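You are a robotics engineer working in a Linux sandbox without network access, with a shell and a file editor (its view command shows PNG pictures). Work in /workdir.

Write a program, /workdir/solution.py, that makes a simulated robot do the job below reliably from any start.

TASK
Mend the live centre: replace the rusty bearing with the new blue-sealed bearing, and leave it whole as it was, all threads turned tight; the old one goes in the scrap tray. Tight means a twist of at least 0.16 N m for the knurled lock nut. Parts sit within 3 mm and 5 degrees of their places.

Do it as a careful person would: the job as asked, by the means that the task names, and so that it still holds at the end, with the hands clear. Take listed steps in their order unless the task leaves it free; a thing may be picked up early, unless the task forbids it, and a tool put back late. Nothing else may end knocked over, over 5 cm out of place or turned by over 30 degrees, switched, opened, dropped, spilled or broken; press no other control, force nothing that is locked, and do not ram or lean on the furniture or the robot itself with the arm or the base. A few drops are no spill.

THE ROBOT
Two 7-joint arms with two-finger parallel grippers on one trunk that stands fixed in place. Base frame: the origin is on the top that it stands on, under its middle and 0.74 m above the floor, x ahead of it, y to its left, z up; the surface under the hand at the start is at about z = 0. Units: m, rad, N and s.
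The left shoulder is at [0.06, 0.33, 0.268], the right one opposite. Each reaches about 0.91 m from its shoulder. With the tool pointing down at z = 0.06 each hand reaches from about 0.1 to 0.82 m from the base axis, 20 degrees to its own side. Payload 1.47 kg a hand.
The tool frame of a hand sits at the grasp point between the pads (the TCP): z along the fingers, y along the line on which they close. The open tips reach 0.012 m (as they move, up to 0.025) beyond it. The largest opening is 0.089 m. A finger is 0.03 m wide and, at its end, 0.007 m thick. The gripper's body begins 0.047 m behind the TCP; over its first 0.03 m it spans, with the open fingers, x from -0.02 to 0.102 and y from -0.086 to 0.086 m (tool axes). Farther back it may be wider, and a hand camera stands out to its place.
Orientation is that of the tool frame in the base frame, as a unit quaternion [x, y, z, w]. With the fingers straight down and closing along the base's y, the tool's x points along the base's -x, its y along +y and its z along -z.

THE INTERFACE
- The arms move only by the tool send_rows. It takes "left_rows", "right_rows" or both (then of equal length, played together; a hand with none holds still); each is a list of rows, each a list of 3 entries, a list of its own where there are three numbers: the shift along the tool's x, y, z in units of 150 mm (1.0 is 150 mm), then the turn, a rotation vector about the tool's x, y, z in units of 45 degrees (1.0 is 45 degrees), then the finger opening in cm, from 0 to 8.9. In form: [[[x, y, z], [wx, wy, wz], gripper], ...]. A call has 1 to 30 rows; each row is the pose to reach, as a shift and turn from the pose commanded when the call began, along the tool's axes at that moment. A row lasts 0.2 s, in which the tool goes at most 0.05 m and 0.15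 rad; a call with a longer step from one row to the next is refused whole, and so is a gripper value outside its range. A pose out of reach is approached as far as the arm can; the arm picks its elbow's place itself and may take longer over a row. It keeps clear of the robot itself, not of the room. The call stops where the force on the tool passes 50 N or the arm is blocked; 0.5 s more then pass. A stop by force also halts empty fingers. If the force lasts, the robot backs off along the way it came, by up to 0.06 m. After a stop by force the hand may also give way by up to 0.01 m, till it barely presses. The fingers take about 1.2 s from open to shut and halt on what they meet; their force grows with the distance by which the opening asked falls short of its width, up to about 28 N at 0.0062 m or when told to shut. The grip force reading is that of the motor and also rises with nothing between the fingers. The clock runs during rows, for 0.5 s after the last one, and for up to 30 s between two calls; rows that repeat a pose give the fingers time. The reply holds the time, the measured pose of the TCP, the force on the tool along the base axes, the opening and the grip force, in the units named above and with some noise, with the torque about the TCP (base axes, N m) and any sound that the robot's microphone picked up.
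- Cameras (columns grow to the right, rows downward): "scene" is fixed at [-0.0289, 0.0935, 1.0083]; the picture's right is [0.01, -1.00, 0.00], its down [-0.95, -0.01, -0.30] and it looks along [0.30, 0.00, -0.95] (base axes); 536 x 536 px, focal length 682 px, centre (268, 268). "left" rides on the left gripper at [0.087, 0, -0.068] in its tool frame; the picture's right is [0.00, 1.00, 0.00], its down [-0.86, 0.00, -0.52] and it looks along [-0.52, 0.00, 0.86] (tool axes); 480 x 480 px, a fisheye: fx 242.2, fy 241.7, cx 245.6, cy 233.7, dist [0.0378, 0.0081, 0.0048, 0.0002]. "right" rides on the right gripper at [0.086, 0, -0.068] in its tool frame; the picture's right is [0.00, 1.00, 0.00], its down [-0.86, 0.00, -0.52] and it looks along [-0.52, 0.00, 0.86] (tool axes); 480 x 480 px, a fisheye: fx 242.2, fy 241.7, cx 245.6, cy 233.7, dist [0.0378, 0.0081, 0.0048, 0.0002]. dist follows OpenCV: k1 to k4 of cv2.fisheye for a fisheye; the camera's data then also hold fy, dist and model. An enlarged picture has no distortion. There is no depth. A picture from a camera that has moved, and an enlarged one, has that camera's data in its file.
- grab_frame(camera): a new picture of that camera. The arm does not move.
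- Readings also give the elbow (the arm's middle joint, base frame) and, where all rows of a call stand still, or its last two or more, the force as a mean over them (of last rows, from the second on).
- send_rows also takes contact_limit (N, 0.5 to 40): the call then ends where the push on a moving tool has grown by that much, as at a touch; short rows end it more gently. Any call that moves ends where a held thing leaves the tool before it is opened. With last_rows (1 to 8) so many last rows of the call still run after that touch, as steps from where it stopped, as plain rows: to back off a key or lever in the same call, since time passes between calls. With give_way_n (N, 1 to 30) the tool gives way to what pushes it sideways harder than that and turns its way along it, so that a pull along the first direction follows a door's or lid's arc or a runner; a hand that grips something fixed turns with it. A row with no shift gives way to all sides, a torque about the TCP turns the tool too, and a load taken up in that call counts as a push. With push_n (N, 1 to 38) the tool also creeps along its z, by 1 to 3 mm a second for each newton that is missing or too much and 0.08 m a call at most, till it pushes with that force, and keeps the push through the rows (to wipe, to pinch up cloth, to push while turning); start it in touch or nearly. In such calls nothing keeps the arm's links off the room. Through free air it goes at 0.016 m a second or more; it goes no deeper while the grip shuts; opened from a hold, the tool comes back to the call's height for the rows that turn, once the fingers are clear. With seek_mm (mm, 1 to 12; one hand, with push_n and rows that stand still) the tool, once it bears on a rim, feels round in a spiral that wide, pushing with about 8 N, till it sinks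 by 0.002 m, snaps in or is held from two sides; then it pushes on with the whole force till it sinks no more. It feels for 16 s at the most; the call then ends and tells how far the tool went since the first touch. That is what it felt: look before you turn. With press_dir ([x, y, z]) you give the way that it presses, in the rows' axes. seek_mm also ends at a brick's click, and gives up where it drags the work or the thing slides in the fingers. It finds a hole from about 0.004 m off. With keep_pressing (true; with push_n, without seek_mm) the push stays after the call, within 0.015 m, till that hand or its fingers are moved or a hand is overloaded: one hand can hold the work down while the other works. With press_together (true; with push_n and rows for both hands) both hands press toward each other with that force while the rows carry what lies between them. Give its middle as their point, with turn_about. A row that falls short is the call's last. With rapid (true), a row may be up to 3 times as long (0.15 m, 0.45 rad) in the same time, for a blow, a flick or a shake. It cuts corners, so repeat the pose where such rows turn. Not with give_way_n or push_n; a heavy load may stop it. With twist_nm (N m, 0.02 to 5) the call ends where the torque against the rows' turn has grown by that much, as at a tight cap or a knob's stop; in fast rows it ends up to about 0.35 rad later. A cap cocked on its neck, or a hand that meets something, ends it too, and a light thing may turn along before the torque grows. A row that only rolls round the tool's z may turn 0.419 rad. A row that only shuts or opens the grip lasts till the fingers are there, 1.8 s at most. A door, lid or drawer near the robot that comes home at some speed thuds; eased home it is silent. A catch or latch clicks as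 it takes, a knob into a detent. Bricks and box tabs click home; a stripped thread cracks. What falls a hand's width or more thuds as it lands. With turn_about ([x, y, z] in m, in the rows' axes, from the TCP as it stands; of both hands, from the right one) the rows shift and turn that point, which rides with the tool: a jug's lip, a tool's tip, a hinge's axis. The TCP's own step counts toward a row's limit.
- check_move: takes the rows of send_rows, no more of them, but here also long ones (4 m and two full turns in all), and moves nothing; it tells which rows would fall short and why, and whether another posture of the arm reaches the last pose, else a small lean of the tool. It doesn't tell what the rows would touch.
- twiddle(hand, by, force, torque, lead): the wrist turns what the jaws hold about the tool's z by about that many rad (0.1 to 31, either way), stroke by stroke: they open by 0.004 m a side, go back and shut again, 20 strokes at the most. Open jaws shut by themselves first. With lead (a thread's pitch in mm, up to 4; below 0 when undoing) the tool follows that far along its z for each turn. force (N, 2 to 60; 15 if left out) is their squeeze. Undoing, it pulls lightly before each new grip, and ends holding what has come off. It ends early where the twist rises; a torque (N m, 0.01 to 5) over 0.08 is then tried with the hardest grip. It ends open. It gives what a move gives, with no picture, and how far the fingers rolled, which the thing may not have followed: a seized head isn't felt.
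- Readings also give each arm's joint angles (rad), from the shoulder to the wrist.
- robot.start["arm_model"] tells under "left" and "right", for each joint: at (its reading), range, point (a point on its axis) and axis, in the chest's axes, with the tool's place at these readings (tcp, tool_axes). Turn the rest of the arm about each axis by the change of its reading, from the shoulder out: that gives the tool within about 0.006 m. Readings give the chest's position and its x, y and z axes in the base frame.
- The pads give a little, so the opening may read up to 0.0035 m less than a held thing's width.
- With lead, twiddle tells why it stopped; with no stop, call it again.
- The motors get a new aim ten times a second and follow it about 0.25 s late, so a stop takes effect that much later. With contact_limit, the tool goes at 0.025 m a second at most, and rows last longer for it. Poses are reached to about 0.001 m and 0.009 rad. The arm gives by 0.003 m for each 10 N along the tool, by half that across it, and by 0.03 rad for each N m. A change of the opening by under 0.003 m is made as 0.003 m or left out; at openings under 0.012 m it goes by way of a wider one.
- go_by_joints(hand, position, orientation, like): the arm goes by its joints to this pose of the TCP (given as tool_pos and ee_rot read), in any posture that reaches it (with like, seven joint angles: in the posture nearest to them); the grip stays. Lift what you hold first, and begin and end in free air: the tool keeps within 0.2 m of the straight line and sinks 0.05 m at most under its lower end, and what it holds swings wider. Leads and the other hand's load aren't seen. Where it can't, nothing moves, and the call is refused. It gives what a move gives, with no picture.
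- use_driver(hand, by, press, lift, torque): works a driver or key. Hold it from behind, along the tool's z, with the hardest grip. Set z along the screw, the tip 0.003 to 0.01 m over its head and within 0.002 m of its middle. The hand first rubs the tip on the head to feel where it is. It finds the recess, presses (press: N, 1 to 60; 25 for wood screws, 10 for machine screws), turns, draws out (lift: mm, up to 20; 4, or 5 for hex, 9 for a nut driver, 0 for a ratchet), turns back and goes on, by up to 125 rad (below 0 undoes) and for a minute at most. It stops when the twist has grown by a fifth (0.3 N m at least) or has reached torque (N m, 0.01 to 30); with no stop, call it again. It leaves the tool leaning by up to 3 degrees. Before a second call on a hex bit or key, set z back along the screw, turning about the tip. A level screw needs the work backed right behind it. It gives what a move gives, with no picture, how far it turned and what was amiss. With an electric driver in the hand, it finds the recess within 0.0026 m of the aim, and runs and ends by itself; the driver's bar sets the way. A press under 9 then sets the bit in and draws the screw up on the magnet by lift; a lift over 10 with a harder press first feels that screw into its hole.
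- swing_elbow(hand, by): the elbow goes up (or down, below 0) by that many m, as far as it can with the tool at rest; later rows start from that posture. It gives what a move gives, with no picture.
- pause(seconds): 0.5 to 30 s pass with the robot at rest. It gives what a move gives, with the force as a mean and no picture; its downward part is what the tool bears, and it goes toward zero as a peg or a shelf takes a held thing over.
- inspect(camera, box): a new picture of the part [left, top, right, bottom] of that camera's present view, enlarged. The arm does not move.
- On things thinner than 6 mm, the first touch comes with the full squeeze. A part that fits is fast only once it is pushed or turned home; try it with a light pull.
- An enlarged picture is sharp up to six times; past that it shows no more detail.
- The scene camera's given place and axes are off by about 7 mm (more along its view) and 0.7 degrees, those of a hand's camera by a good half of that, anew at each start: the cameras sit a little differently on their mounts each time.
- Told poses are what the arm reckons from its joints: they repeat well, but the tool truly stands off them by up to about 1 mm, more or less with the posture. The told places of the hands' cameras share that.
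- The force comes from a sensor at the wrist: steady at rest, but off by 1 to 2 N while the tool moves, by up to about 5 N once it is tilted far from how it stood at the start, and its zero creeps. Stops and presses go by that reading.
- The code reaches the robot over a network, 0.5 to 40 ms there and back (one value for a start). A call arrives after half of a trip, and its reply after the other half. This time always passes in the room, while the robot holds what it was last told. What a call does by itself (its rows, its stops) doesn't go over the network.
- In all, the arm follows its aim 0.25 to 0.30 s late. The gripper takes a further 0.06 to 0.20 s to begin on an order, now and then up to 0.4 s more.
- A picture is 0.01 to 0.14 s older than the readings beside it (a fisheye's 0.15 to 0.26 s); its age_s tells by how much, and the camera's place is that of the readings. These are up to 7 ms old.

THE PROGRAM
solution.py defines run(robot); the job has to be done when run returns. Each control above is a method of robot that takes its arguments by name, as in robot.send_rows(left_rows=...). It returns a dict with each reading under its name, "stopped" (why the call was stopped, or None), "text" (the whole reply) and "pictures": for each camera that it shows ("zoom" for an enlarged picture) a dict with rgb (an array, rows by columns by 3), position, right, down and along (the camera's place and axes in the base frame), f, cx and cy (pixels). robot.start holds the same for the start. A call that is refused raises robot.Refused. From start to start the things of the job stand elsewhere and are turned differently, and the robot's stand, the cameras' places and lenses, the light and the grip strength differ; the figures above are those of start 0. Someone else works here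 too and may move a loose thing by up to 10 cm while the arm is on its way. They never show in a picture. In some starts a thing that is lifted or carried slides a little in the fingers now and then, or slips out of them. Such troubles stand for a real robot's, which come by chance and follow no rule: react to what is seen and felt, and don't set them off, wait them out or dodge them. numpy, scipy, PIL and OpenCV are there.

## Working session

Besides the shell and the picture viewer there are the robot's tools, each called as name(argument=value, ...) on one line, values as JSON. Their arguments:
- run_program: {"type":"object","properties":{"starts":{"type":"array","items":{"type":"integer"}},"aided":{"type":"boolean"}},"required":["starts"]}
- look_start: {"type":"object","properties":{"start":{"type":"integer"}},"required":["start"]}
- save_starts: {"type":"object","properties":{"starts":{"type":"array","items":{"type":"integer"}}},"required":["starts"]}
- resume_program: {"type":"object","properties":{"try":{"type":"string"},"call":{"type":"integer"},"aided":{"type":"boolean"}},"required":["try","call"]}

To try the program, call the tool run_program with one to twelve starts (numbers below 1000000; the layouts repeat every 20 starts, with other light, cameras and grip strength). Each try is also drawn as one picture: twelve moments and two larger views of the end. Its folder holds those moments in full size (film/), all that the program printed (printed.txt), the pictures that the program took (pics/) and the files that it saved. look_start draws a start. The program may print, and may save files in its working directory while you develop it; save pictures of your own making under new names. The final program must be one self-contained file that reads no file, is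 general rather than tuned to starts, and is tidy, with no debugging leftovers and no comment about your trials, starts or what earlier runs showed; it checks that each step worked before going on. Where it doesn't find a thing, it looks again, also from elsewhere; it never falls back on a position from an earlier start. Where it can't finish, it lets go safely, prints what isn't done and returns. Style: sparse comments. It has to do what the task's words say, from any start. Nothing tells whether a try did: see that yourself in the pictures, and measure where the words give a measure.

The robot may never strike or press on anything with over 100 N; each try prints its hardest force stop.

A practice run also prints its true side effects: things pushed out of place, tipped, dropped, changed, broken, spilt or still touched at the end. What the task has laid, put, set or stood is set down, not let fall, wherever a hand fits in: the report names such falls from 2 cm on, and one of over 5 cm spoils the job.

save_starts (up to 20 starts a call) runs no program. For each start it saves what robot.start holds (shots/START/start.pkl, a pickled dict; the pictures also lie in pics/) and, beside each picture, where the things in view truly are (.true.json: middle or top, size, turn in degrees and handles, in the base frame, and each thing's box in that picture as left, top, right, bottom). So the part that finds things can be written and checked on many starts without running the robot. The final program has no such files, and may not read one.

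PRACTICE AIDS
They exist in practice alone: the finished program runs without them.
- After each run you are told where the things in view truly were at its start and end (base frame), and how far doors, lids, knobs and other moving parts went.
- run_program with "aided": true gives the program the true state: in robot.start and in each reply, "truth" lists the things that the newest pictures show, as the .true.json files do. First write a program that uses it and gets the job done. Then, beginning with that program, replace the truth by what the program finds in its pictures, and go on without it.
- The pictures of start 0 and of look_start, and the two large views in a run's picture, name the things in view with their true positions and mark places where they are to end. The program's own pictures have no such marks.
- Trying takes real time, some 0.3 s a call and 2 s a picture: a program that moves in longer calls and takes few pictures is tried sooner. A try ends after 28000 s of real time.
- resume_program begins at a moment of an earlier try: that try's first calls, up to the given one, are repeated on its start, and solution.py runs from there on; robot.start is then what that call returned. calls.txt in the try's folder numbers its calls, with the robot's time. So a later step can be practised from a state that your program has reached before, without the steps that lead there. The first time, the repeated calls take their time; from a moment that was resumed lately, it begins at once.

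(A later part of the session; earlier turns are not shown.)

```bash
cd /workdir; head -c 29000 dev/p4.py
```

```text
# ---------------------------------------------------------------- the job

HOVER = 0.112
STROKE = 2.5
QUARTER = np.pi / 2
TIGHT = 0.16
PITCHES = [0, -0.2, 0.2, -0.4, 0.4, -0.55, 0.55, -0.7, 0.7, -0.85, 0.85]
SHIFTS = [0, -0.006, 0.006, -0.011, 0.011]
HEADINGS = np.arange(6) * np.pi / 3


def axis_in_hand(part, rots):
    """The part's axis in the tool's axes. Unless it is sided, the end nearer to the hand counts as its top."""
    axes = part.frame[:, 2] @ rots
    return axes * np.where(part.sided | (axes @ [0.3, 0, -1] > 0), 1, -1)[..., None]


def landing(part, axes):
    """The pitch at which the hand puts a part down, and the tilt at which that will rest: on foot, side or head."""
    skew, endwise = np.arctan2(axes[..., 0], -axes[..., 2]), abs(axes[..., 1]) > 0.7
    low, high, slack = (-0.45, 0.87, 0.72) if part.squat else (-0.7, 1.2, 0.2)
    lean = abs(skew - np.clip(skew, low, high))
    tilt = np.select([endwise, lean < slack, lean < QUARTER + 0.3], [QUARTER, 0, QUARTER], np.pi)
    return np.clip(skew - np.copysign(tilt, skew), low, high) * ~endwise, tilt


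def tip_poses(foot, headings, pitches, shifts):
    """Tool poses that bring the fingertips down to a point, and how awkward each is."""
    heading, shift, pitch = lattice(headings, shifts, pitches).reshape(-1, 3).T
    rots = rz(heading) @ DOWN @ ry(pitch)
    slope = rots[:, 2, :1]
    foot = foot + shift[:, None] * rz(heading)[:, :, 0] + UP * (0.015 * abs(slope) - 0.016 * slope ** 2)
    return foot - TIP * rots[:, :, 2] + 0.016 * slope * rots[:, :, 0], rots, abs(slope[:, 0]) / 2 + 40 * abs(shift)


def pick_poses(part, pitches=(0,), shifts=(0,)):
    """Tool poses that take a part with the ends of the pads, and how awkward each is."""
    axis = part.frame[:, 2]
    headings, foot = COMPASS, part.solid()[0] + (part.hold - TIP - part.height / 2) * UP
    if np.sin(part.tilt) > 0.1:
        endwise = part.squat and abs(axis[2]) < 0.2
        headings = np.arctan2(axis[1], axis[0]) + QUARTER * np.arange(0, 4, 1 if endwise else 2)
        foot = part.waist - 0.65 * min(part.rest(part.tilt), part.radius) * UP
    places, rots, awkward = tip_poses(foot, headings, pitches, shifts)
    axes = axis_in_hand(part, rots)
    return places, rots, awkward + part.tilt + np.arccos(np.clip(-axes[:, 2], -1, 1)) + landing(part, axes)[1]


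def put_poses(grip, bases, frames):
    rots = frames @ DOWN @ ry(np.arctan2(grip[1][0], -grip[1][2]))
    return bases - rots @ grip[0], rots


class Job:
    def __init__(self, robot):
        self.link = Link(robot)
        self.arms = [Arm(self.link, name) for name in ('left', 'right')]
        self.things = make_things()
        self.plate, self.tray, self.spindle, self.cone, self.nut, self.red, self.spacer, self.rusty, self.blue = self.things
        self.stack = [self.spindle, self.rusty, self.spacer, self.red, self.nut, self.cone]
        self.arm = self.room = self.pilot = None
        self.zooms, self.blocked, self.shunned = [], [], []
        self.centred, self.misses = False, 0

    def steps(self):
        yield 'find the live centre', self.survey
        for part in (self.cone, self.nut, self.red, self.spacer):
            yield f'take off the {part.name}', lambda part=part: self.persist(self.put_by, part)
        yield 'put the rusty bearing in the scrap tray', lambda: self.persist(self.scrap, self.rusty)
        for part in (self.blue, self.spacer, self.red, self.nut, self.cone):
            yield f'fit the {part.name}', lambda part=part: self.persist(self.fit_on, part)

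    # Finding things

    def others(self, thing):
        return [other for other in (self.things if isinstance(thing, Part) else (self.plate, self.tray))
                if other.base is not None and other is not thing]

    def spot(self, thing, views, middle, reach, step=0.0025, least=0.48):
        finds = [find for view in views for find in search([view], thing, self.others(thing), middle, reach, step)]
        score, base, frame = max(finds, key=lambda find: find[0], default=(0, None, None))
        if score > least:
            thing.base, thing.frame = base, frame
        return score > least

    def glance(self):
        scene = View(self.link('grab_frame', camera='scene')['pictures']['scene'])
        return [scene, *[arm.look() for arm in self.arms]]

    def survey(self):
        pictures = self.link.readings['pictures']
        views = [View(pictures['scene']), *[View(pictures[arm.name], arm.pose()) for arm in self.arms]]
        for roll in (0.9, 0.9, 0.9, None):
            if self.spot(self.plate, views, [0.25, 0], 0.8):
                break
            if roll is None:
                raise Trouble('the live centre is not to be seen')
            for arm in self.arms:
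                arm.line(arm.pos + 0.03 * UP, rz(-roll * arm.sign * np.sign(arm.read('joint angles')[6])) @ arm.rot)
            views = self.glance()
        self.room = Room(self.plate.base, self.arms)
        self.take_in(views)
        self.choose_arm()
        self.calibrate()

    def take_in(self, views):
        for view in views:
            self.room.add_view(view)
        self.set_axis(self.plate.base)
        for thing in (self.tray, self.blue):
            self.spot(thing, views, self.plate.base, 0.5)
        for thing in (self.plate, self.tray, self.blue):
            if thing.base is not None:
                self.room.account_for(thing.solid())
        self.room.raise_walls(self.plate)

    def choose_arm(self):
        """Takes the arm that reaches everything most easily and moves the other one out of its way."""
        places = [thing.base for thing in (self.plate, self.tray, self.blue) if thing.base is not None]

        def effort(arm):
            own, other = [np.linalg.norm((places - arm.shoulder * [1, side, 1])[:, :2], axis=1) for side in (1, -1)]
            awkward = (own - 0.42) ** 2 + 5 * np.maximum(abs(own - 0.45) - 0.21, 0) + 2 * np.maximum(0.25 - other, 0)
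            return arm.effort(arm.posture(*pick_poses(self.rusty)[:2])).min() + awkward.sum()

        self.arm, idle = sorted(self.arms, key=effort)
        self.pilot = Pilot(self.arm, idle, self.room, self.things)
        pilot = Pilot(idle, self.arm, self.room, self.things)
        spots = np.concatenate([ring(radius, 0.48, 15, 1.85) for radius in (0.27, 0.33, 0.4)])
        spots, rots = np.repeat(idle.shoulder * FLAT + spots, len(YAWS), 0), np.tile(YAWS @ DOWN, (len(spots), 1, 1))
        joints = idle.posture(spots, rots)
        middles, radii = idle.spheres(joints, idle.opening)
        gap = np.min([distance(middles, rod(self.arm.shoulder + 0.2 * UP, place + 0.45 * UP, 0.0)) for place in places], 0)
        nearness = (np.maximum(0.45 + radii - gap, 0) ** 2).sum(-1)
        pilot.hover(spots, rots, 0.0, idle.opening, 15 * nearness)

    def tour(self, middle, headings, radius, height):
        """Yields views of a place from those of the headings that the hand can get to."""
        places = middle * FLAT + rz(headings) @ [radius, 0, height]
        rots = rz(headings + np.pi) @ DOWN
        joints = self.arm.posture(places, rots)
        cost = self.pilot.strain(joints, self.arm.opening)
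        order = [k for k in np.argsort(joints[:, 6]) if cost[k] < np.clip(np.sort(cost)[1] + 0.1, 2, 10)]
        gaps = abs(joints[order, 6] - self.arm.read('joint angles')[6])
        for k in order[::-1] if order and gaps[-1] < gaps[0] else order:
            if self.pilot.travel(places[k], rots[k], 25):
                view = self.arm.look()
                self.room.add_view(view)
                yield view

    def calibrate(self):
        """Finds the spindle's axis, and with it how the hand's camera sits on its mount."""
        arm, plate = self.arm, self.plate
        views = []
        for view in self.tour(plate.base, np.linspace(-1.75, 1.75, 5), 0.15, 0.34):
            views.append(view)
            self.zooms.append(arm.zoom(view, plate.base + 0.04 * UP, 0.1))
        if not self.spot(plate, views, plate.base, 0.1):
            raise Trouble('the live centre is not to be seen from above')
        self.take_in(views)
        for view in self.tour(plate.base, np.arange(5) * np.pi * 0.4, 0.0, 0.17):
            self.zooms.append(arm.zoom(view, plate.base + 0.04 * UP, 0.095))
        if self.fit_mount(0.02, (0.012, 0.008, 0.005, 0.003, 0.0015, 0.0015)) < 0.4:
            raise Trouble('the live centre does not look as it should')
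        for view in views:
            view.remount(arm.mount)
        self.take_in(views)

    def fit_mount(self, doubt, reaches):
        arm, plate = self.arm, self.plate

        def model(x):
            base = np.array([x[6], x[7], 0.0])
            for zoom in self.zooms:
                zoom.remount(x[:6])
            return [edge for zoom in self.zooms for edge in plate.edges(zoom, base, rz(x[8]) @ plate.frame)
                    + self.cone.edges(zoom, base + self.cone.seat * UP, np.eye(3))]

        spread = np.array([0.004] * 3 + [0.008] * 3 + [doubt, doubt, 0.2])
        x, share = fit(model, [*arm.mount, *plate.base[:2], 0], spread, reaches)
        arm.mount, plate.frame = x[:6], rz(x[8]) @ plate.frame
        self.set_axis(np.array([x[6], x[7], 0.0]))
        return share

    def set_axis(self, base):
        self.plate.base = base
        for part in self.stack:
            part.base, part.frame = base + part.seat * UP, np.eye(3)

    def confirm(self, thing):
        """Looks whether a thing still stands upright in its place, and measures that in an enlarged picture."""
        view = self.arm.look()
        zoom = self.arm.zoom(view, thing.solid()[0], thing.size + 0.03)
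        least, twist, wide = (0.7, 0.2, (0.018, 0.012)) if thing is self.tray else (0.4, 1e-4, ())
        if not self.spot(thing, [view, zoom], thing.base, 0.025, 0.001, least):
            return False
        x, share = fit(lambda x: thing.edges(zoom, thing.base + [x[0], x[1], 0], rz(x[2]) @ thing.frame), np.zeros(3),
                       np.array([0.01, 0.01, twist]), (*wide, 0.006, 0.003, 0.0015, 0.001))
        thing.base, thing.frame = thing.base + [x[0], x[1], 0], rz(x[2]) @ thing.frame
        return share > 0.35

    def hunt(self, thing):
        """Looks all round for a thing that may have moved or fallen, and closely at whatever may be it."""
        last, thing.base = self.plate.base if thing.base is None else thing.base, None
        others, finds = self.others(thing), []
        middles = last, self.plate.base, *self.plate.base + ring(0.25, count=4)
        for middle, least in zip(middles, (0.4, 0.3, 0.3, 0.3, 0.25, 0.2)):
            pairs = [(view, self.arm.zoom(view, middle * FLAT, 0.16)) for view in self.tour(middle, HEADINGS, 0.1, 0.3)]
            for views, reach in zip(zip(*pairs), (0.55, 0.18)):
                finds += [(score, base + thing.height / 2 * frame[:, 2], frame)
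                          for score, base, frame in search(views, thing, others, middle, reach, 0.004, 2, True)]
            finds.sort(key=lambda find: find[0])
            looks = 3
            while looks and finds and finds[-1][0] > least:
                _, centre, frame = finds.pop()
                if self.room.gap(centre[None] + 0.1 * UP) > 0:
                    if self.examine(thing, centre, frame):
                        return
                    looks -= 1
                others.append(replace(self.spindle, base=centre * FLAT, radius=0.008))
                finds = [find for find in finds if np.linalg.norm(find[1] - centre) > 0.015]
        raise Trouble(f'the {thing.name} is not to be found')

    def examine(self, thing, middle, frame):
        """Looks at a place from close by, in case of doubt twice. Returns whether the thing is there, and notes how."""
        zooms = []
        for headings, radius, height in ((HEADINGS, 0.095, 0.22), (HEADINGS + 0.5, 0.175, 0.33)):
            zooms += [self.arm.zoom(view, middle, thing.size + 0.05)
                      for view in self.tour(middle, headings, radius - thing.size, height)]
            score, base, frame = locate(zooms, thing, self.others(thing), middle, frame)
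            middle = base + thing.height / 2 * frame[:, 2]
            if len(zooms) > 3 and not 0.33 < score < 0.7:
                break
        there = score > (0.47 if len(zooms) > 1 else 0.85)
        if there:
            thing.base, thing.frame = base, frame
        return there

    def size_up(self, part):
        """Looks whether a tall part hangs askew by its mouth on the top of the spindle, and notes how."""
        top = self.plate.base + SPINDLE_TOP * UP
        zooms = [self.arm.zoom(view, top, 0.1) for view in self.tour(top, HEADINGS, 0.06, 0.29)]
        if len(zooms) < 2:
            return
        poses = lattice(np.arange(0.06, 0.085, 0.004), np.arange(0, 2 * np.pi, 0.05), np.arange(0.3, 1, 0.05))
        height, heading, tilt = poses.reshape(-1, 3).T
        bases, frames = self.plate.base + np.outer(height, UP), rz(heading) @ ry(tilt)
        best = np.argmax(vote(zooms, 4, part, bases, frames))
        score, base, frame = polish(zooms, 4, part, [], bases[best], frames[best])
        if score > 0.45 and frame[2, 2] < 0.98:
            self.stack.remove(part)
            part.base, part.frame = base, frame

    # Handling parts

    def lower(self, pos, gently=0.035, limit=5, step=0.003):
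        """Goes down to a place by feel, the last part of the way gently. Returns how far above it the hand stopped."""
        arm = self.arm
        if arm.pos[2] < pos[2] + gently or arm.line(pos + gently * way_back(arm.rot), step=0.005, contact_limit=10):
            arm.line(pos, step=step, contact_limit=limit)
        return arm.pose()[0][2] - pos[2]

    def rise(self, height):
        if height > self.arm.pos[2] + 0.002:
            self.arm.line(self.arm.pos + (height - self.arm.pos[2]) * way_back(self.arm.rot), step=0.015)

    def take(self, part, pos):
        arm = self.arm
        self.blocked.append((pos, arm.rot))
        if self.lower(pos, 2 * part.size + 0.01) > 0.003:
            raise Mishap(f'the fingers met something on the way to the {part.name}')
        arm.still(opening=0.0)
        axis = axis_in_hand(part, arm.rot)
        if not -0.005 < arm.excess(part, axis) < 0.0013:
            raise Mishap(f'the fingers have not closed on the {part.name} as they should')
        self.blocked.pop()
        arm.held, self.centred = part, False
        arm.grip = (part.solid()[0] - arm.pos) @ arm.rot * [1, 0, 1] - part.height / 2 * axis, axis

    def centre(self, part):
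        """Grips a standing part again after a quarter turn, which leaves it in the middle of the hand."""
        arm = self.arm
        first = arm.pose()[0]
        arm.opening = 2 * part.radius + 0.012
        arm.follow([(arm.pos, arm.rot, arm.opening), *self.roll(QUARTER)])
        arm.still(opening=0.0)
        second, rot = arm.pose()
        arm.grip, self.centred = (np.array([(first - second) @ rot[:, 0], 0, arm.grip[0][2]]), -UP), True

    def release(self):
        arm, part = self.arm, self.arm.held
        pos, rot = arm.pose()
        part.base, part.frame = pos + rot @ arm.grip[0], np.eye(3)
        arm.held = None
        arm.still(opening=2 * part.radius + 0.014)
        self.rise(max(HOVER, part.base[2] + part.height) + part.hold)

    def misgivings(self, places, rots):
        """A cost for poses like those from which a grip has failed."""
        return sum(15 * np.exp(-np.linalg.norm(places - place, axis=1) / 0.006 - abs(rots - rot).max((1, 2)) / 0.4)
                   for place, rot in self.blocked)

    def pull_off(self, part):
        arm = self.arm
        arm.still(1, 2 * part.radius + 0.016)
        places, rots, _ = pick_poses(part)
        lift = max(HOVER - part.base[2], 0.02)
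        above = max(lift, part.height - part.hold + 0.035)
        best = self.pilot.hover(places, rots, above, arm.opening, self.misgivings(places, rots), self.stack)
        self.take(part, places[best])
        self.stack.remove(part)
        if not arm.line(places[best] + lift * UP, step=0.005):
            self.release()
            raise Mishap(f'the {part.name} does not come off')

    def hover_to_pick(self, part):
        """Returns where the hand has to go down to, and whether it has room for a quarter turn there."""
        places, rots, awkward = pick_poses(part, PITCHES, SHIFTS)
        turning = self.pilot.turning_cost(places, rots, QUARTER, 2 * part.radius + 0.012, [part]) + 100 * awkward
        sides = np.outer([-1, 1], part.radius + np.array([0.002, 0.006])).ravel()
        swept = places[:, None] + lattice([-0.012, 0.012], sides, [0.019]).reshape(-1, 3) @ rots.transpose(0, 2, 1)
        gap = clearance(self.others(part), swept).min(1)
        slanted = rots[:, 2, 2] > -0.998
        extra = np.where(turning < 1, turning, 3 + 3 * awkward + 5 * slanted * part.upright)
        extra += np.maximum(4 - 700 * gap, 0) ** 2 + self.misgivings(places, rots)
        best = self.pilot.hover(places, rots, HOVER, self.arm.opening, extra, [part])
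        return places[best], turning[best] < 1

    def rake(self, part):
        """Draws a part that the fingers cannot get round to a roomier place, with their tips on its top."""
        arm, pilot, middle = self.arm, self.pilot, part.waist
        arm.still(1, 0.0)
        lying = np.sin(part.tilt) > 0.8
        ways = np.outer([-1, 1], unit(np.cross(part.frame[:, 2], UP))) if lying else ring(1, count=8)
        crowding = pilot.cost((middle * FLAT + 0.04 * ways + TIP * UP)[:, None], YAWS @ DOWN, 0.05, [part])
        stroke = ways[np.argmin(np.median(crowding, 1))] * (1.4 * part.radius if lying else 0.04)
        # A lying part rolls half as far as the fingertips go, so they start behind its crest and take three strokes.
        top = middle + (part.rest(part.tilt) - 0.002) * UP - lying * stroke / 3
        places, rots, awkward = tip_poses(top, COMPASS, PITCHES, [0] if lying else SHIFTS)
        extra = 3 * awkward + pilot.approach_cost(places + stroke, rots, 0.06, 0.0, [part])
        best = pilot.hover(places + 0.02 * way_back(rots), rots, 0.04, 0.0, extra, [part])
        back = way_back(rots[best])
        for place in places[best] + np.outer(range(3 if lying else 1), stroke / 2):
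            arm.line(place + 0.03 * back, rots[best], step=0.005, contact_limit=10)
            self.lower(place - 0.006 * back, 1)
            arm.line(arm.pos + stroke, step=0.003, contact_limit=15, push_n=6, press_dir=(-UP @ arm.rot).tolist())
            arm.line(arm.pos + 0.05 * back, step=0.005, contact_limit=15)

    def pick_up(self, part):
        self.misses += 1
        if self.misses % 3 == 0:
            self.rake(part)
            self.hunt(part)
        self.arm.still(1, 2 * part.radius + 0.018)
        if part.base is None:
            self.hunt(part)
        elif part.upright:
            self.hover_to_pick(part)
            if not self.confirm(part):
                self.hunt(part)
        place, roomy = self.hover_to_pick(part)
        self.take(part, place)
        self.misses = 0
        if roomy:
            self.centre(part)
        else:
            self.shunned.append(place * FLAT)
        self.rise(self.arm.pos[2] + HOVER)

    def fetch(self, part):
        if self.arm.held:
            return
        if part not in self.stack:
            self.pick_up(part)
        elif part is self.nut:
            self.unscrew()
        else:
            self.pull_off(part)

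    def set_down(self, pos):
        short = self.lower(pos - 0.008 * way_back(self.arm.rot), 0.033, 4)
        if not 0.0005 < short < 0.021:
            raise Mishap(f'the {self.arm.held.name} was not felt to land')
        self.release()

    def free_spots(self, part):
        """The best places on the bench for putting a part by, and their costs."""
        spots = self.plate.base + np.concatenate([ring(radius, count=24) for radius in np.arange(0.1, 0.44, 0.03)])
        room = np.min([distance(spots, thing.solid()) - 0.03 * (thing is self.cone) for thing in self.others(part)], 0)
        room = np.minimum(room, self.room.gap(spots + 0.01 * UP)) - part.radius - 0.03 * (part is self.cone)
        reach = np.linalg.norm((spots - self.arm.shoulder)[:, :2], axis=1)
        ways = np.linspace(self.arm.pos * FLAT, spots, 8) + 0.25 * UP
        narrows = np.maximum(0.1 - clearance([self.room, self.pilot.other], ways), 0).mean(0)
        lengths = np.linalg.norm(spots - self.plate.base, axis=1) + np.linalg.norm(ways[-1] - ways[0], axis=1)
        cost = (np.maximum(5 - 100 * room, 0) ** 2 + 5 * lengths + 100 * narrows
                + 100 * np.maximum(abs(reach - 0.45) - 0.17, 0))
        for spot in self.shunned:
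            cost += 20 * (np.linalg.norm(spots - spot, axis=1) < 0.05)
        keep = np.argsort(cost)[:120]
        return spots[keep], cost[keep]

    def park(self, part):
        """Puts a part on the bench, as upright as the grip allows. One that is set on its rim is left to settle."""
        arm = self.arm
        spots, extra = self.free_spots(part)
        spots, flat = np.repeat(spots, len(YAWS), 0), np.tile(YAWS @ DOWN, (len(spots), 1, 1))
        opening = 2 * part.radius + 0.024
        turning = self.pilot.turning_cost(spots + part.hold * UP, flat, QUARTER, opening)
        retaking = self.pilot.approach_cost(spots + part.hold * UP, flat, HOVER, opening)
        retaking = np.minimum(retaking, 15) + np.minimum(turning, 15 if part.sided else 4)
        extra = extra + 2 * retaking.reshape(len(extra), -1).min(1)
        base, axis = arm.grip
        pitch, tilt = landing(part, axis)
        rots = flat @ ry(pitch)
        axes = rots @ axis
        places = spots + part.rest(np.arccos(np.clip(axes[0, 2], -1, 1))) * UP - rots @ (base + part.height / 2 * axis)
        places[:, 2] = np.maximum(places[:, 2], TIP * np.cos(pitch) + 0.015 * abs(np.sin(pitch)))
        best = self.pilot.hover(places, rots, HOVER, opening, np.repeat(extra, len(YAWS)))
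        self.shunned.append(spots[best])
        self.set_down(places[best])
        part.frame = rz(np.arctan2(axes[best, 1], axes[best, 0])) @ ry(tilt)
        part.base = self.shunned.pop() + part.rest(tilt) * UP - part.height / 2 * part.frame[:, 2]

    def put_by(self, part):
        """Stands a part on the bench, by way of its side if it is held the wrong way round."""
        for _ in range(4):
            self.fetch(part)
            self.park(part)
            if part.upright:
                return
        raise Mishap(f'the {part.name} could not be stood up')

    def hover_over_tray(self, part):
        arm, tray = self.arm, self.tray
        leans = np.repeat([0, -0.15, 0.15, -0.3, 0.3, -0.45, 0.45], len(YAWS))
        frames = turn(leans[:, None] * unit(np.cross(UP, tray.base - arm.shoulder))) @ np.tile(YAWS, (7, 1, 1))
        floor = UP * (tray.floor + part.radius * np.sin(abs(leans)))[:, None]
        places, rots = put_poses(arm.grip, tray.base + floor, frames)
        extra = 4 * abs(leans) + 2 * (rots[:, :, 1] @ tray.frame[:, 1]) ** 2
        return places[self.pilot.hover(places, rots, HOVER, 2 * part.radius + 0.014, extra, [tray])]

    def is_scrapped(self, part):
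        return (not self.arm.held and self.tray.base is not None and self.tray.covers(part.base)
                and part.solid()[0][2] < self.tray.floor + part.height)

    def scrap(self, part):
        tray = self.tray
        self.fetch(part)
        if self.arm.grip[1][2] > -0.9:
            self.put_by(part)
            self.pick_up(part)
        if tray.base is None:
            self.hunt(tray)
        self.hover_over_tray(part)
        if not self.confirm(tray):
            self.hunt(tray)
        self.set_down(self.hover_over_tray(part))
        part.base[2] = tray.floor
        if not self.confirm(tray):
            self.hunt(tray)
        if not self.is_scrapped(part):
            raise Mishap(f'the {part.name} is not in the tray')

    def fit_on(self, part):
        retrying = self.arm.held
        self.fetch(part)
        if retrying or self.arm.grip[1][2] > -0.998 or (part.sided and not self.centred):
            self.put_by(part)
            self.pick_up(part)
        if self.arm.grip[1][2] > -0.998:
            raise Mishap(f'the {part.name} could not be taken from straight above')
        if part is self.nut:
            self.screw_on()
        else:
            self.slide_on(part)
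        self.release()
        if not self.feel_for(part) or abs(part.base[2] - part.seat) > (0.0025 if part.squat else 0.0045):
            raise Mishap(f'the {part.name} does not lie on its seat')

    def slide_on(self, part):
        """Lowers a part over the spindle. Where it catches on a shoulder, feels round for the way on."""
        arm = self.arm
        places, rots = put_poses(arm.grip, self.plate.base + (part.seat - 0.003) * UP, YAWS)
        best = self.pilot.hover(places, rots, HOVER - part.seat + 0.003, 2 * part.radius + 0.014, spare=self.stack)
        seat = places[best]
        for width in (3, 3, 5):
            if self.lower(seat, 1, 8, 0.002) > 0.005:
                arm.still(5, push_n=10, seek_mm=width)
            if arm.pos[2] < seat[2] + 0.009:
                return
            arm.line(seat * FLAT + (arm.pos[2] + 0.005) * UP, rots[best])
        raise Mishap(f'the {part.name} does not go down to its seat')

    def feel_for(self, part):
        """Feels for a part with the fingertips astride the spindle. Returns whether it is there, and notes how high."""
        arm = self.arm
        below = self.plate.base + (part.seat + part.shoulder + TIP - 0.006) * UP
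        lift = SPINDLE_TOP + 0.03 - part.seat
        self.rise(below[2] + lift)
        arm.still(1, 0.024)
        self.stack = [other for other in self.stack if other is not part]
        part.base, part.frame = self.plate.base + SPINDLE_TOP * UP, np.eye(3)
        self.pilot.hover(np.tile(below, (len(YAWS), 1)), YAWS @ DOWN, lift, arm.opening, spare=[*self.stack, part])
        short = self.lower(below, 1)
        self.rise(below[2] + lift)
        part.base[2] = part.seat + short - 0.006
        if short > 0.003:
            self.stack.append(part)
        return short > 0.003

    # The nut

    def roll(self, angle, step=0.418, lead=0.0):
        """Poses that turn the hand about the upright, anticlockwise from above, rising by the lead at each turn."""
        arm = self.arm
        angles = np.linspace(0, angle, int(abs(angle) / step) + 2)[1:]
        return [(arm.pos + lead * a / (2 * np.pi) * UP, rz(a) @ arm.rot, arm.opening) for a in angles]

    def hover_for_nut(self, angle):
        """Goes over the spindle, turned so that the wrist is free for a stroke."""
        arm, nut = self.arm, self.nut
        rots = YAWS @ DOWN
        places = self.plate.base + nut.seat * UP - rots @ (arm.grip[0] if arm.held else nut.hold * UP)
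        turning = self.pilot.turning_cost(places, rots, angle, 0.045, self.stack)
        self.pilot.hover(places, rots, HOVER - nut.seat, 0.045, turning, self.stack)

    def regrip(self, rot, height):
        """Opens the hand, turns it back and shuts it on the nut again. Returns the force and twist while it was open."""
        arm = self.arm
        arm.opening = 2 * self.nut.radius + 0.012
        back = self.roll(Rotation.from_matrix(rot @ arm.rot.T).as_rotvec()[2])
        pos = self.plate.base + (height + self.nut.hold) * UP
        arm.follow([(arm.pos, arm.rot, arm.opening), *back, (pos, rot, arm.opening)])
        zero = arm.read('wrist_force')[2], arm.read('ft_torque')[2]
        arm.still(1, 0.0)
        return zero

    def unscrew(self):
        arm, nut = self.arm, self.nut
        arm.still(1, 2 * nut.radius + 0.014)
        self.hover_for_nut(STROKE)
        start, weight = arm.rot, arm.read('wrist_force')[2]
        self.take(nut, nut.base + nut.hold * UP)
        height, centres = nut.base[2], []
        for stroke in range(26):
            before = arm.pose()[0]
            poses = self.roll(STROKE, 0.418 if stroke else 0.12, PITCH)
            arm.follow([*poses, *[(poses[-1][0] + 0.003 * UP, *poses[-1][1:])] * 3])
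            height = min(height + PITCH * STROKE / (2 * np.pi), SPINDLE_TOP)
            if weight - arm.read('wrist_force')[2] < 3 and arm.line(arm.pos + 0.012 * UP, step=0.002, contact_limit=6):
                self.stack.remove(nut)
                # Only a nut that is upside down can lie loose on its seat.
                inverted = not stroke and nut.base[2] < nut.seat + 0.003
                arm.grip = ((nut.hold - nut.height) * UP, UP) if inverted else (nut.hold * UP, -UP)
                self.fit_mount(1e-6, (0.003, 0.0015, 0.0015))
                self.rise(HOVER + nut.hold)
                return
            # A nut that sits off the hand's axis leads the hand round the spindle's.
            after, rot = arm.pose()
            chord = start[:, 0] - rot[:, 0]
            offset = (after - before) @ chord / (chord @ chord)
            centres.append((before
```

```bash
cd /workdir; tail -c +29001 dev/p4.py
```

```text
 + after + offset * (start[:, 0] + rot[:, 0])) / 2)
            self.set_axis(np.mean(centres[len(centres) // 2:], 0) * FLAT)
            weight, _ = self.regrip(start, height)
        self.release()
        raise Mishap('the lock nut does not come off')

    def screw_on(self):
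        arm, nut = self.arm, self.nut
        self.hover_for_nut(-STROKE)
        start, height = arm.rot, SPINDLE_TOP
        self.lower(arm.pos + (nut.seat + 0.003 - HOVER) * UP, 1, 4, 0.002)
        for stroke in range(26):
            free = arm.follow(self.roll(-STROKE, 0.418 if stroke else 0.1, PITCH), twist_nm=0.12)
            height = max(height - free * PITCH * STROKE / (2 * np.pi), nut.seat)
            _, zero = self.regrip(start, height)
            if not free:
                if self.tighten(zero):
                    return
                self.regrip(start, height)
        self.release()
        raise Mishap('the lock nut does not come tight')

    def tighten(self, zero):
        """Turns on in small steps and reads the twist at rest. Returns whether the nut has borne enough of it."""
        most = 0.0
        for _ in range(35):
            self.arm.follow(self.roll(-0.04) * 3)
            most = max(most, self.arm.read('ft_torque')[2] - zero)
            if most > 2 * TIGHT:
                break
        print(f'The lock nut has taken {most:.2f} N m.')
        return most > 1.4 * TIGHT

    # Seeing it through

    def persist(self, step, part):
        for attempt in range(12):
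            try:
                if attempt:
                    self.recover(part)
                return step(part)
            except Mishap as mishap:
                print(f'Trying again: {mishap}.')
        if not (part is self.rusty and self.is_scrapped(part)):
            raise Trouble(f'the {part.name} could not be handled')
        self.rise(HOVER + part.hold)

    def recover(self, part):
        """Backs off and, unless the hand still holds the part, finds out where it has got to."""
        arm, last = self.arm, part.base
        if arm.held:
            self.rise(HOVER + part.hold)
            return
        if not arm.opening:
            arm.still(1, 2 * part.radius + 0.016)
        if not self.feel_for(part):
            part.base = last
            self.hunt(part)
        elif not part.squat and part.base[2] > part.seat + 0.008:
            self.size_up(part)

    def withdraw(self):
        """Puts down what the hand may still hold and takes the hand clear."""
        arm = self.arm
        with suppress(Mishap):
            if arm.held:
                self.rise(HOVER + arm.held.hold)
                self.park(arm.held)
        with suppress(Mishap):
            if arm.held:
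                arm.line(arm.pos * FLAT, step=0.003, contact_limit=4)
                self.release()
        self.rise(0.22)


def run(robot):
    job = Job(robot)
    steps = list(job.steps())
    try:
        while steps:
            steps[0][1]()
            steps.pop(0)
        print('The live centre is mended.')
    except (Trouble, Mishap, robot.Refused) as trouble:
        print(f'Giving up: {trouble}. Not done: {"; ".join(name for name, _ in steps)}.')
    if job.arm:
        with suppress(Trouble, Mishap, robot.Refused):
            job.withdraw()
```

```bash
cd /workdir; cat runs/054_start434/printed.txt | head -30; wc -l runs/054_start434/log.txt; grep -n -i -E "hunt|examine|locate|Trying|step" runs/054_start434/log.txt | head -70; cat dev/dbg.py | head -120
```

```text
Trying again: the hand cannot get there.
Trying again: the fingers have not closed on the spacer as they should.
The lock nut has taken 0.38 N m.
The live centre is mended.
604 runs/054_start434/log.txt
175:Trying again: the hand cannot get there.
186:>> hunt blue bearing t=308 #158
207:   examine blue bearing False [0.0457 0.1395 0.006 ]  
228:   examine blue bearing False [ 0.1016 -0.0694  0.035 ]  
241:   examine blue bearing False [ 0.1696 -0.0174  0.021 ]  
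253:   examine blue bearing False [ 0.1556 -0.0034  0.021 ]  
267:   examine blue bearing False [ 0.1276 -0.1114  0.021 ]  
278:   examine blue bearing False [ 0.0988 -0.0881  0.0216]  
290:   examine blue bearing False [ 0.1916 -0.0674  0.035 ]  
325:   examine blue bearing True [0.0443 0.1279 0.0181]  [0. 0. 1.]
373:Trying again: the fingers have not closed on the spacer as they should.
383:>> hunt spacer t=610 #395
406:   examine spacer True [-0.0367 -0.0701  0.009 ]  [0. 0. 1.]


# ======== DEBUG TAIL
import functools, pickle, traceback
np.set_printoptions(precision=4, suppress=True, linewidth=200)
TRUE = {}
_print, _LOG = print, []
def print(*a):
    s = ' '.join(str(x) for x in a).replace('array', '').replace('np.float64', '')
    if not _LOG: _LOG.append(open('log.txt', 'w'))
    _LOG[0].write(s + '\n'); _LOG[0].flush()
    if s.startswith(('Trying', 'Giving', 'The ', 'FAIL')): _print(s[:150])
JOB = []
VERBOSE = 1
SAVE = 0
_T0 = time.time()
def _key(name):
    if 'valve' in name: return name
    for k in ('cone', 'blue', 'rusty', 'spacer', 'nut', 'tray', 'leaflet'):
        if k in name: return k
    return 'red' if 'bearing' in name else name
def _absorb(reply):
    for t in reply.get('truth', []) or []:
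        if 'centre' in t: TRUE[_key(t['name'])] = dict(t, clock=JOB[0].link.readings['clock'] if JOB else 0)
_call = Link.__call__
def _logged(self, control, **a):
    if time.time() - _T0 > 5400: raise SystemExit('real time')
    try: r = _call(self, control, **a)
    except self.robot.Refused as e:
        self.calls_left += 1
        print('      REFUSED', control, e); raise
    _absorb(r)
    if SAVE and control in ('grab_frame', 'inspect'):
        pickle.dump(dict(pictures=r['pictures'], truth=r.get('truth'), pose=JOB[0].arm.pose(), mount=JOB[0].arm.mount, things=[(t.base, t.frame) for t in JOB[0].things],
                         stack=[JOB[0].things.index(t) for t in JOB[0].stack]), open('shot_%d.pkl' % (1500 - self.calls_left), 'wb'))
    n = 1500 - self.calls_left
    if control in ('send_rows', 'go_by_joints') and (VERBOSE or r['stopped']):
        h = a.get('hand') or ('left' if 'left_rows' in a else 'right')
        R = Rotation.from_quat(r[h + '_ee_rot']).as_matrix()
        print('      #%d %.1f %s%s p=%s yaw=%.0f tilt=%.1f F=%s Tz=%.3f w=%.4f %s %s' % (n, r['clock'], control[:4], len(a.get(h + '_rows', [])) or '', r[h + '_tool_pos'],
              np.degrees(np.arctan2(R[1, 0], R[0, 0])), np.degrees(np.arccos(min(1, -R[2, 2]))), r[h + '_wrist_force'], r[h + '_ft_torque'][2], r[h + '_grip_width'],
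              {k: v for k, v in a.items() if k in ('contact_limit', 'twist_nm', 'push_n', 'seek_mm')} or '', (r['stopped'] or '')[:60]))
    if control == 'check_move' and 'every row is in reach' not in r['text']: print('      CHECK', r['text'][:300])
    for line in r['text'].split('\n'):
        if any(w in line.lower() for w in ('sound', 'heard', 'thud', 'crack', 'click', 'microphone')): print('      SOUND', line)
    return r
Link.__call__ = _logged
def _cmp(thing):
    t = TRUE.get(_key(thing.name))
    if t is None or thing.base is None: return ''
    return 'est %s true %s tilt %s z %s @%.0f err %s' % (thing.base, t['centre'], t['tilt'], t['foot_top_z'], t['clock'], np.round((thing.solid()[0] - t['centre']) * 1000, 1))
def _wrap(cls, name, after=None):
    f = getattr(cls, name)
    @functools.wraps(f)
    def g(self, *a, **k):
        th = a[0] if a and isinstance(a[0], (Part, Box)) else None
        if after is None: print('>>', name, th.name if th else '', 't=%.0f' % JOB[0].link.readings['clock'], '#%d' % (1500 - JOB[0].link.calls_left))
        r = f(self, *a, **k)
        if after: after(self, r, th, a)
        return r
    setattr(cls, name, g)
_init = Job.__init__
def _newinit(self, robot):
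    _init(self, robot); JOB[:] = [self]; _absorb(robot.start)
Job.__init__ = _newinit
for _n in ('pull_off', 'pick_up', 'park', 'scrap', 'fit_on', 'unscrew', 'screw_on', 'recover', 'centre', 'hunt', 'put_by', 'rake', 'size_up'): _wrap(Job, _n)
_wrap(Job, 'spot', lambda s, r, th, a: a[3] > 0.03 and print('   spot', th.name, r, _cmp(th)))
_wrap(Job, 'confirm', lambda s, r, th, a: print('   confirm', th.name, r, _cmp(th)))
_wrap(Job, 'examine', lambda s, r, th, a: print('   examine', th.name, r, a[1], _cmp(th), th.frame[:, 2] if r else ''))
_search = search
def search(views, thing, others, middle, reach, step, votes=1, fallen=False):
    t0 = time.time(); r = _search(views, thing, others, middle, reach, step, votes, fallen)
    if fallen:
        print('   search', thing.name, len(views), 'views', reach, '%.1fs' % (time.time() - t0), [('%.2f' % s, b + thing.height / 2 * f[:, 2], f[:, 2].round(2)) for s, b, f in r])
        pickle.dump(dict(views=[(v.picture, v.tool, v.bench) for v in views], mount=JOB[0].arm.mount, thing=JOB[0].things.index(thing), things=[(t.base, t.frame) for t in JOB[0].things],
                         args=(middle, reach, step, votes, fallen), truth=TRUE.get(_key(thing.name))), open('search_%d.pkl' % (1500 - JOB[0].link.calls_left), 'wb'))
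    elif reach < 0.03: print('   score', thing.name, ['%.2f' % s for s, b, f in r])
    return r
_fit = fit
def fit(*a):
    r = _fit(*a); print('   share %.2f' % r[1]); return r
def _cal(s, r, th, a):
    print('   calibrated', s.arm.name, r, s.arm.mount, _cmp(s.cone), 'walls', [(w.round(2), round(o - w @ s.plate.base, 2)) for w, o in s.room.walls])
    s.room.gap(np.zeros((1, 3)))
    h = ((s.room.field < 0) * np.arange(1, s.room.free.shape[2] + 1)).max(2)
    cv2.imwrite('room.png', cv2.resize(cv2.applyColorMap((h[::-1, ::-1] * 9).astype(np.uint8), cv2.COLORMAP_JET), None, fx=4, fy=4, interpolation=0))
_wrap(Job, 'calibrate', _cal)
_wrap(Pilot, 'hover', lambda s, r, th, a: print('   hover', s.arm.name, s.arm.pos, 'strain %.2f' % s.cost(a[0][r], a[1][r], a[3], s.things), 'q', s.arm.read('joint angles')))

_wrap(Job, 'fit_mount', lambda s, r, th, a: print('   mount', r, s.arm.mount, s.plate.base))
_wrap(Job, 'feel_for', lambda s, r, th, a: print('   felt', th.name, r, '%.1f mm over its seat' % (1000 * (th.base[2] - th.seat))))
def save_state(j):
    a = j.arm
    d = dict(things=[(t.base, t.frame) for t in j.things], stack=[j.things.index(t) for t in j.stack], arm=a.name,
             arms=[(b.mount, b.pos, b.rot, b.opening, b.held and j.things.index(b.held), b.grip) for b in j.arms],
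             v2=1, free=np.packbits(j.room.free), walls=j.room.walls, mid=j.room.cells[0, 0, 0] + 0.6, model=j.link.readings['arm_model'], left=j.link.calls_left, centred=j.centred,
             readings={k: v for k, v in j.link.readings.items() if k != 'pictures'})
    pickle.dump(d, open('state_%d.pkl' % (1500 - j.link.calls_left), 'wb'))
def load_state(robot, f):
    d = pickle.load(open(f, 'rb'))
    class Shim:
        start = dict(d['readings'], **robot.start)
        def __getattr__(s, k): return getattr(robot, k)
    j = Job(Shim()); j.link.calls_left = d['left']
    for t, (b, fr) in zip(j.things, d['things']): t.base, t.frame = b, fr
    j.stack = [j.things[k] for k in d['stack']]
    for b, (m, p, r, o, h, g) in zip(j.arms, d['arms']): b.mount, b.pos, b.rot, b.opening, b.held, b.grip = m, p, r, o, h and j.things[h], g and (g[0], g[1][:, 2] if g[1].ndim == 2 else g[1])
    j.arm, idle = sorted(j.arms, key=lambda b: b.name != d['arm'])
    j.room = Room(d['mid'], j.arms); j.room.free = np.unpackbits(d['free'])[:j.room.free.size].reshape(j.room.free.shape) > 0; j.room.walls = [(w, o - 0.08 * (not d.get('v2'))) for w, o in d['walls']]
    j.pilot = Pilot(j.arm, idle, j.room, j.things); j.zooms = []; j.fit_mount = lambda *a: 1; j.centred = d.get('centred', False)
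    return j
def peek(j, tag=''):
    j.arm.look(); a = j.arm
    if a.held:
        pos, rot = a.pose(); t = TRUE.get(_key(a.held.name))
        mid = pos + rot @ (a.grip[0] + a.grip[1] * a.held.height / 2)
        print('   PEEK', tag, a.held.name, 'true-expected (tool axes, mm)', np.round(rot.T @ (t['centre'] - mid) * 1000, 1), 'tilt', t['tilt'], 'z', t['foot_top_z'], '@%.0f' % t['clock'])
_travel = Pilot.travel
def _newtravel(self, pos, rot, *a):
    r = self.routes(pos, rot)[0]
```

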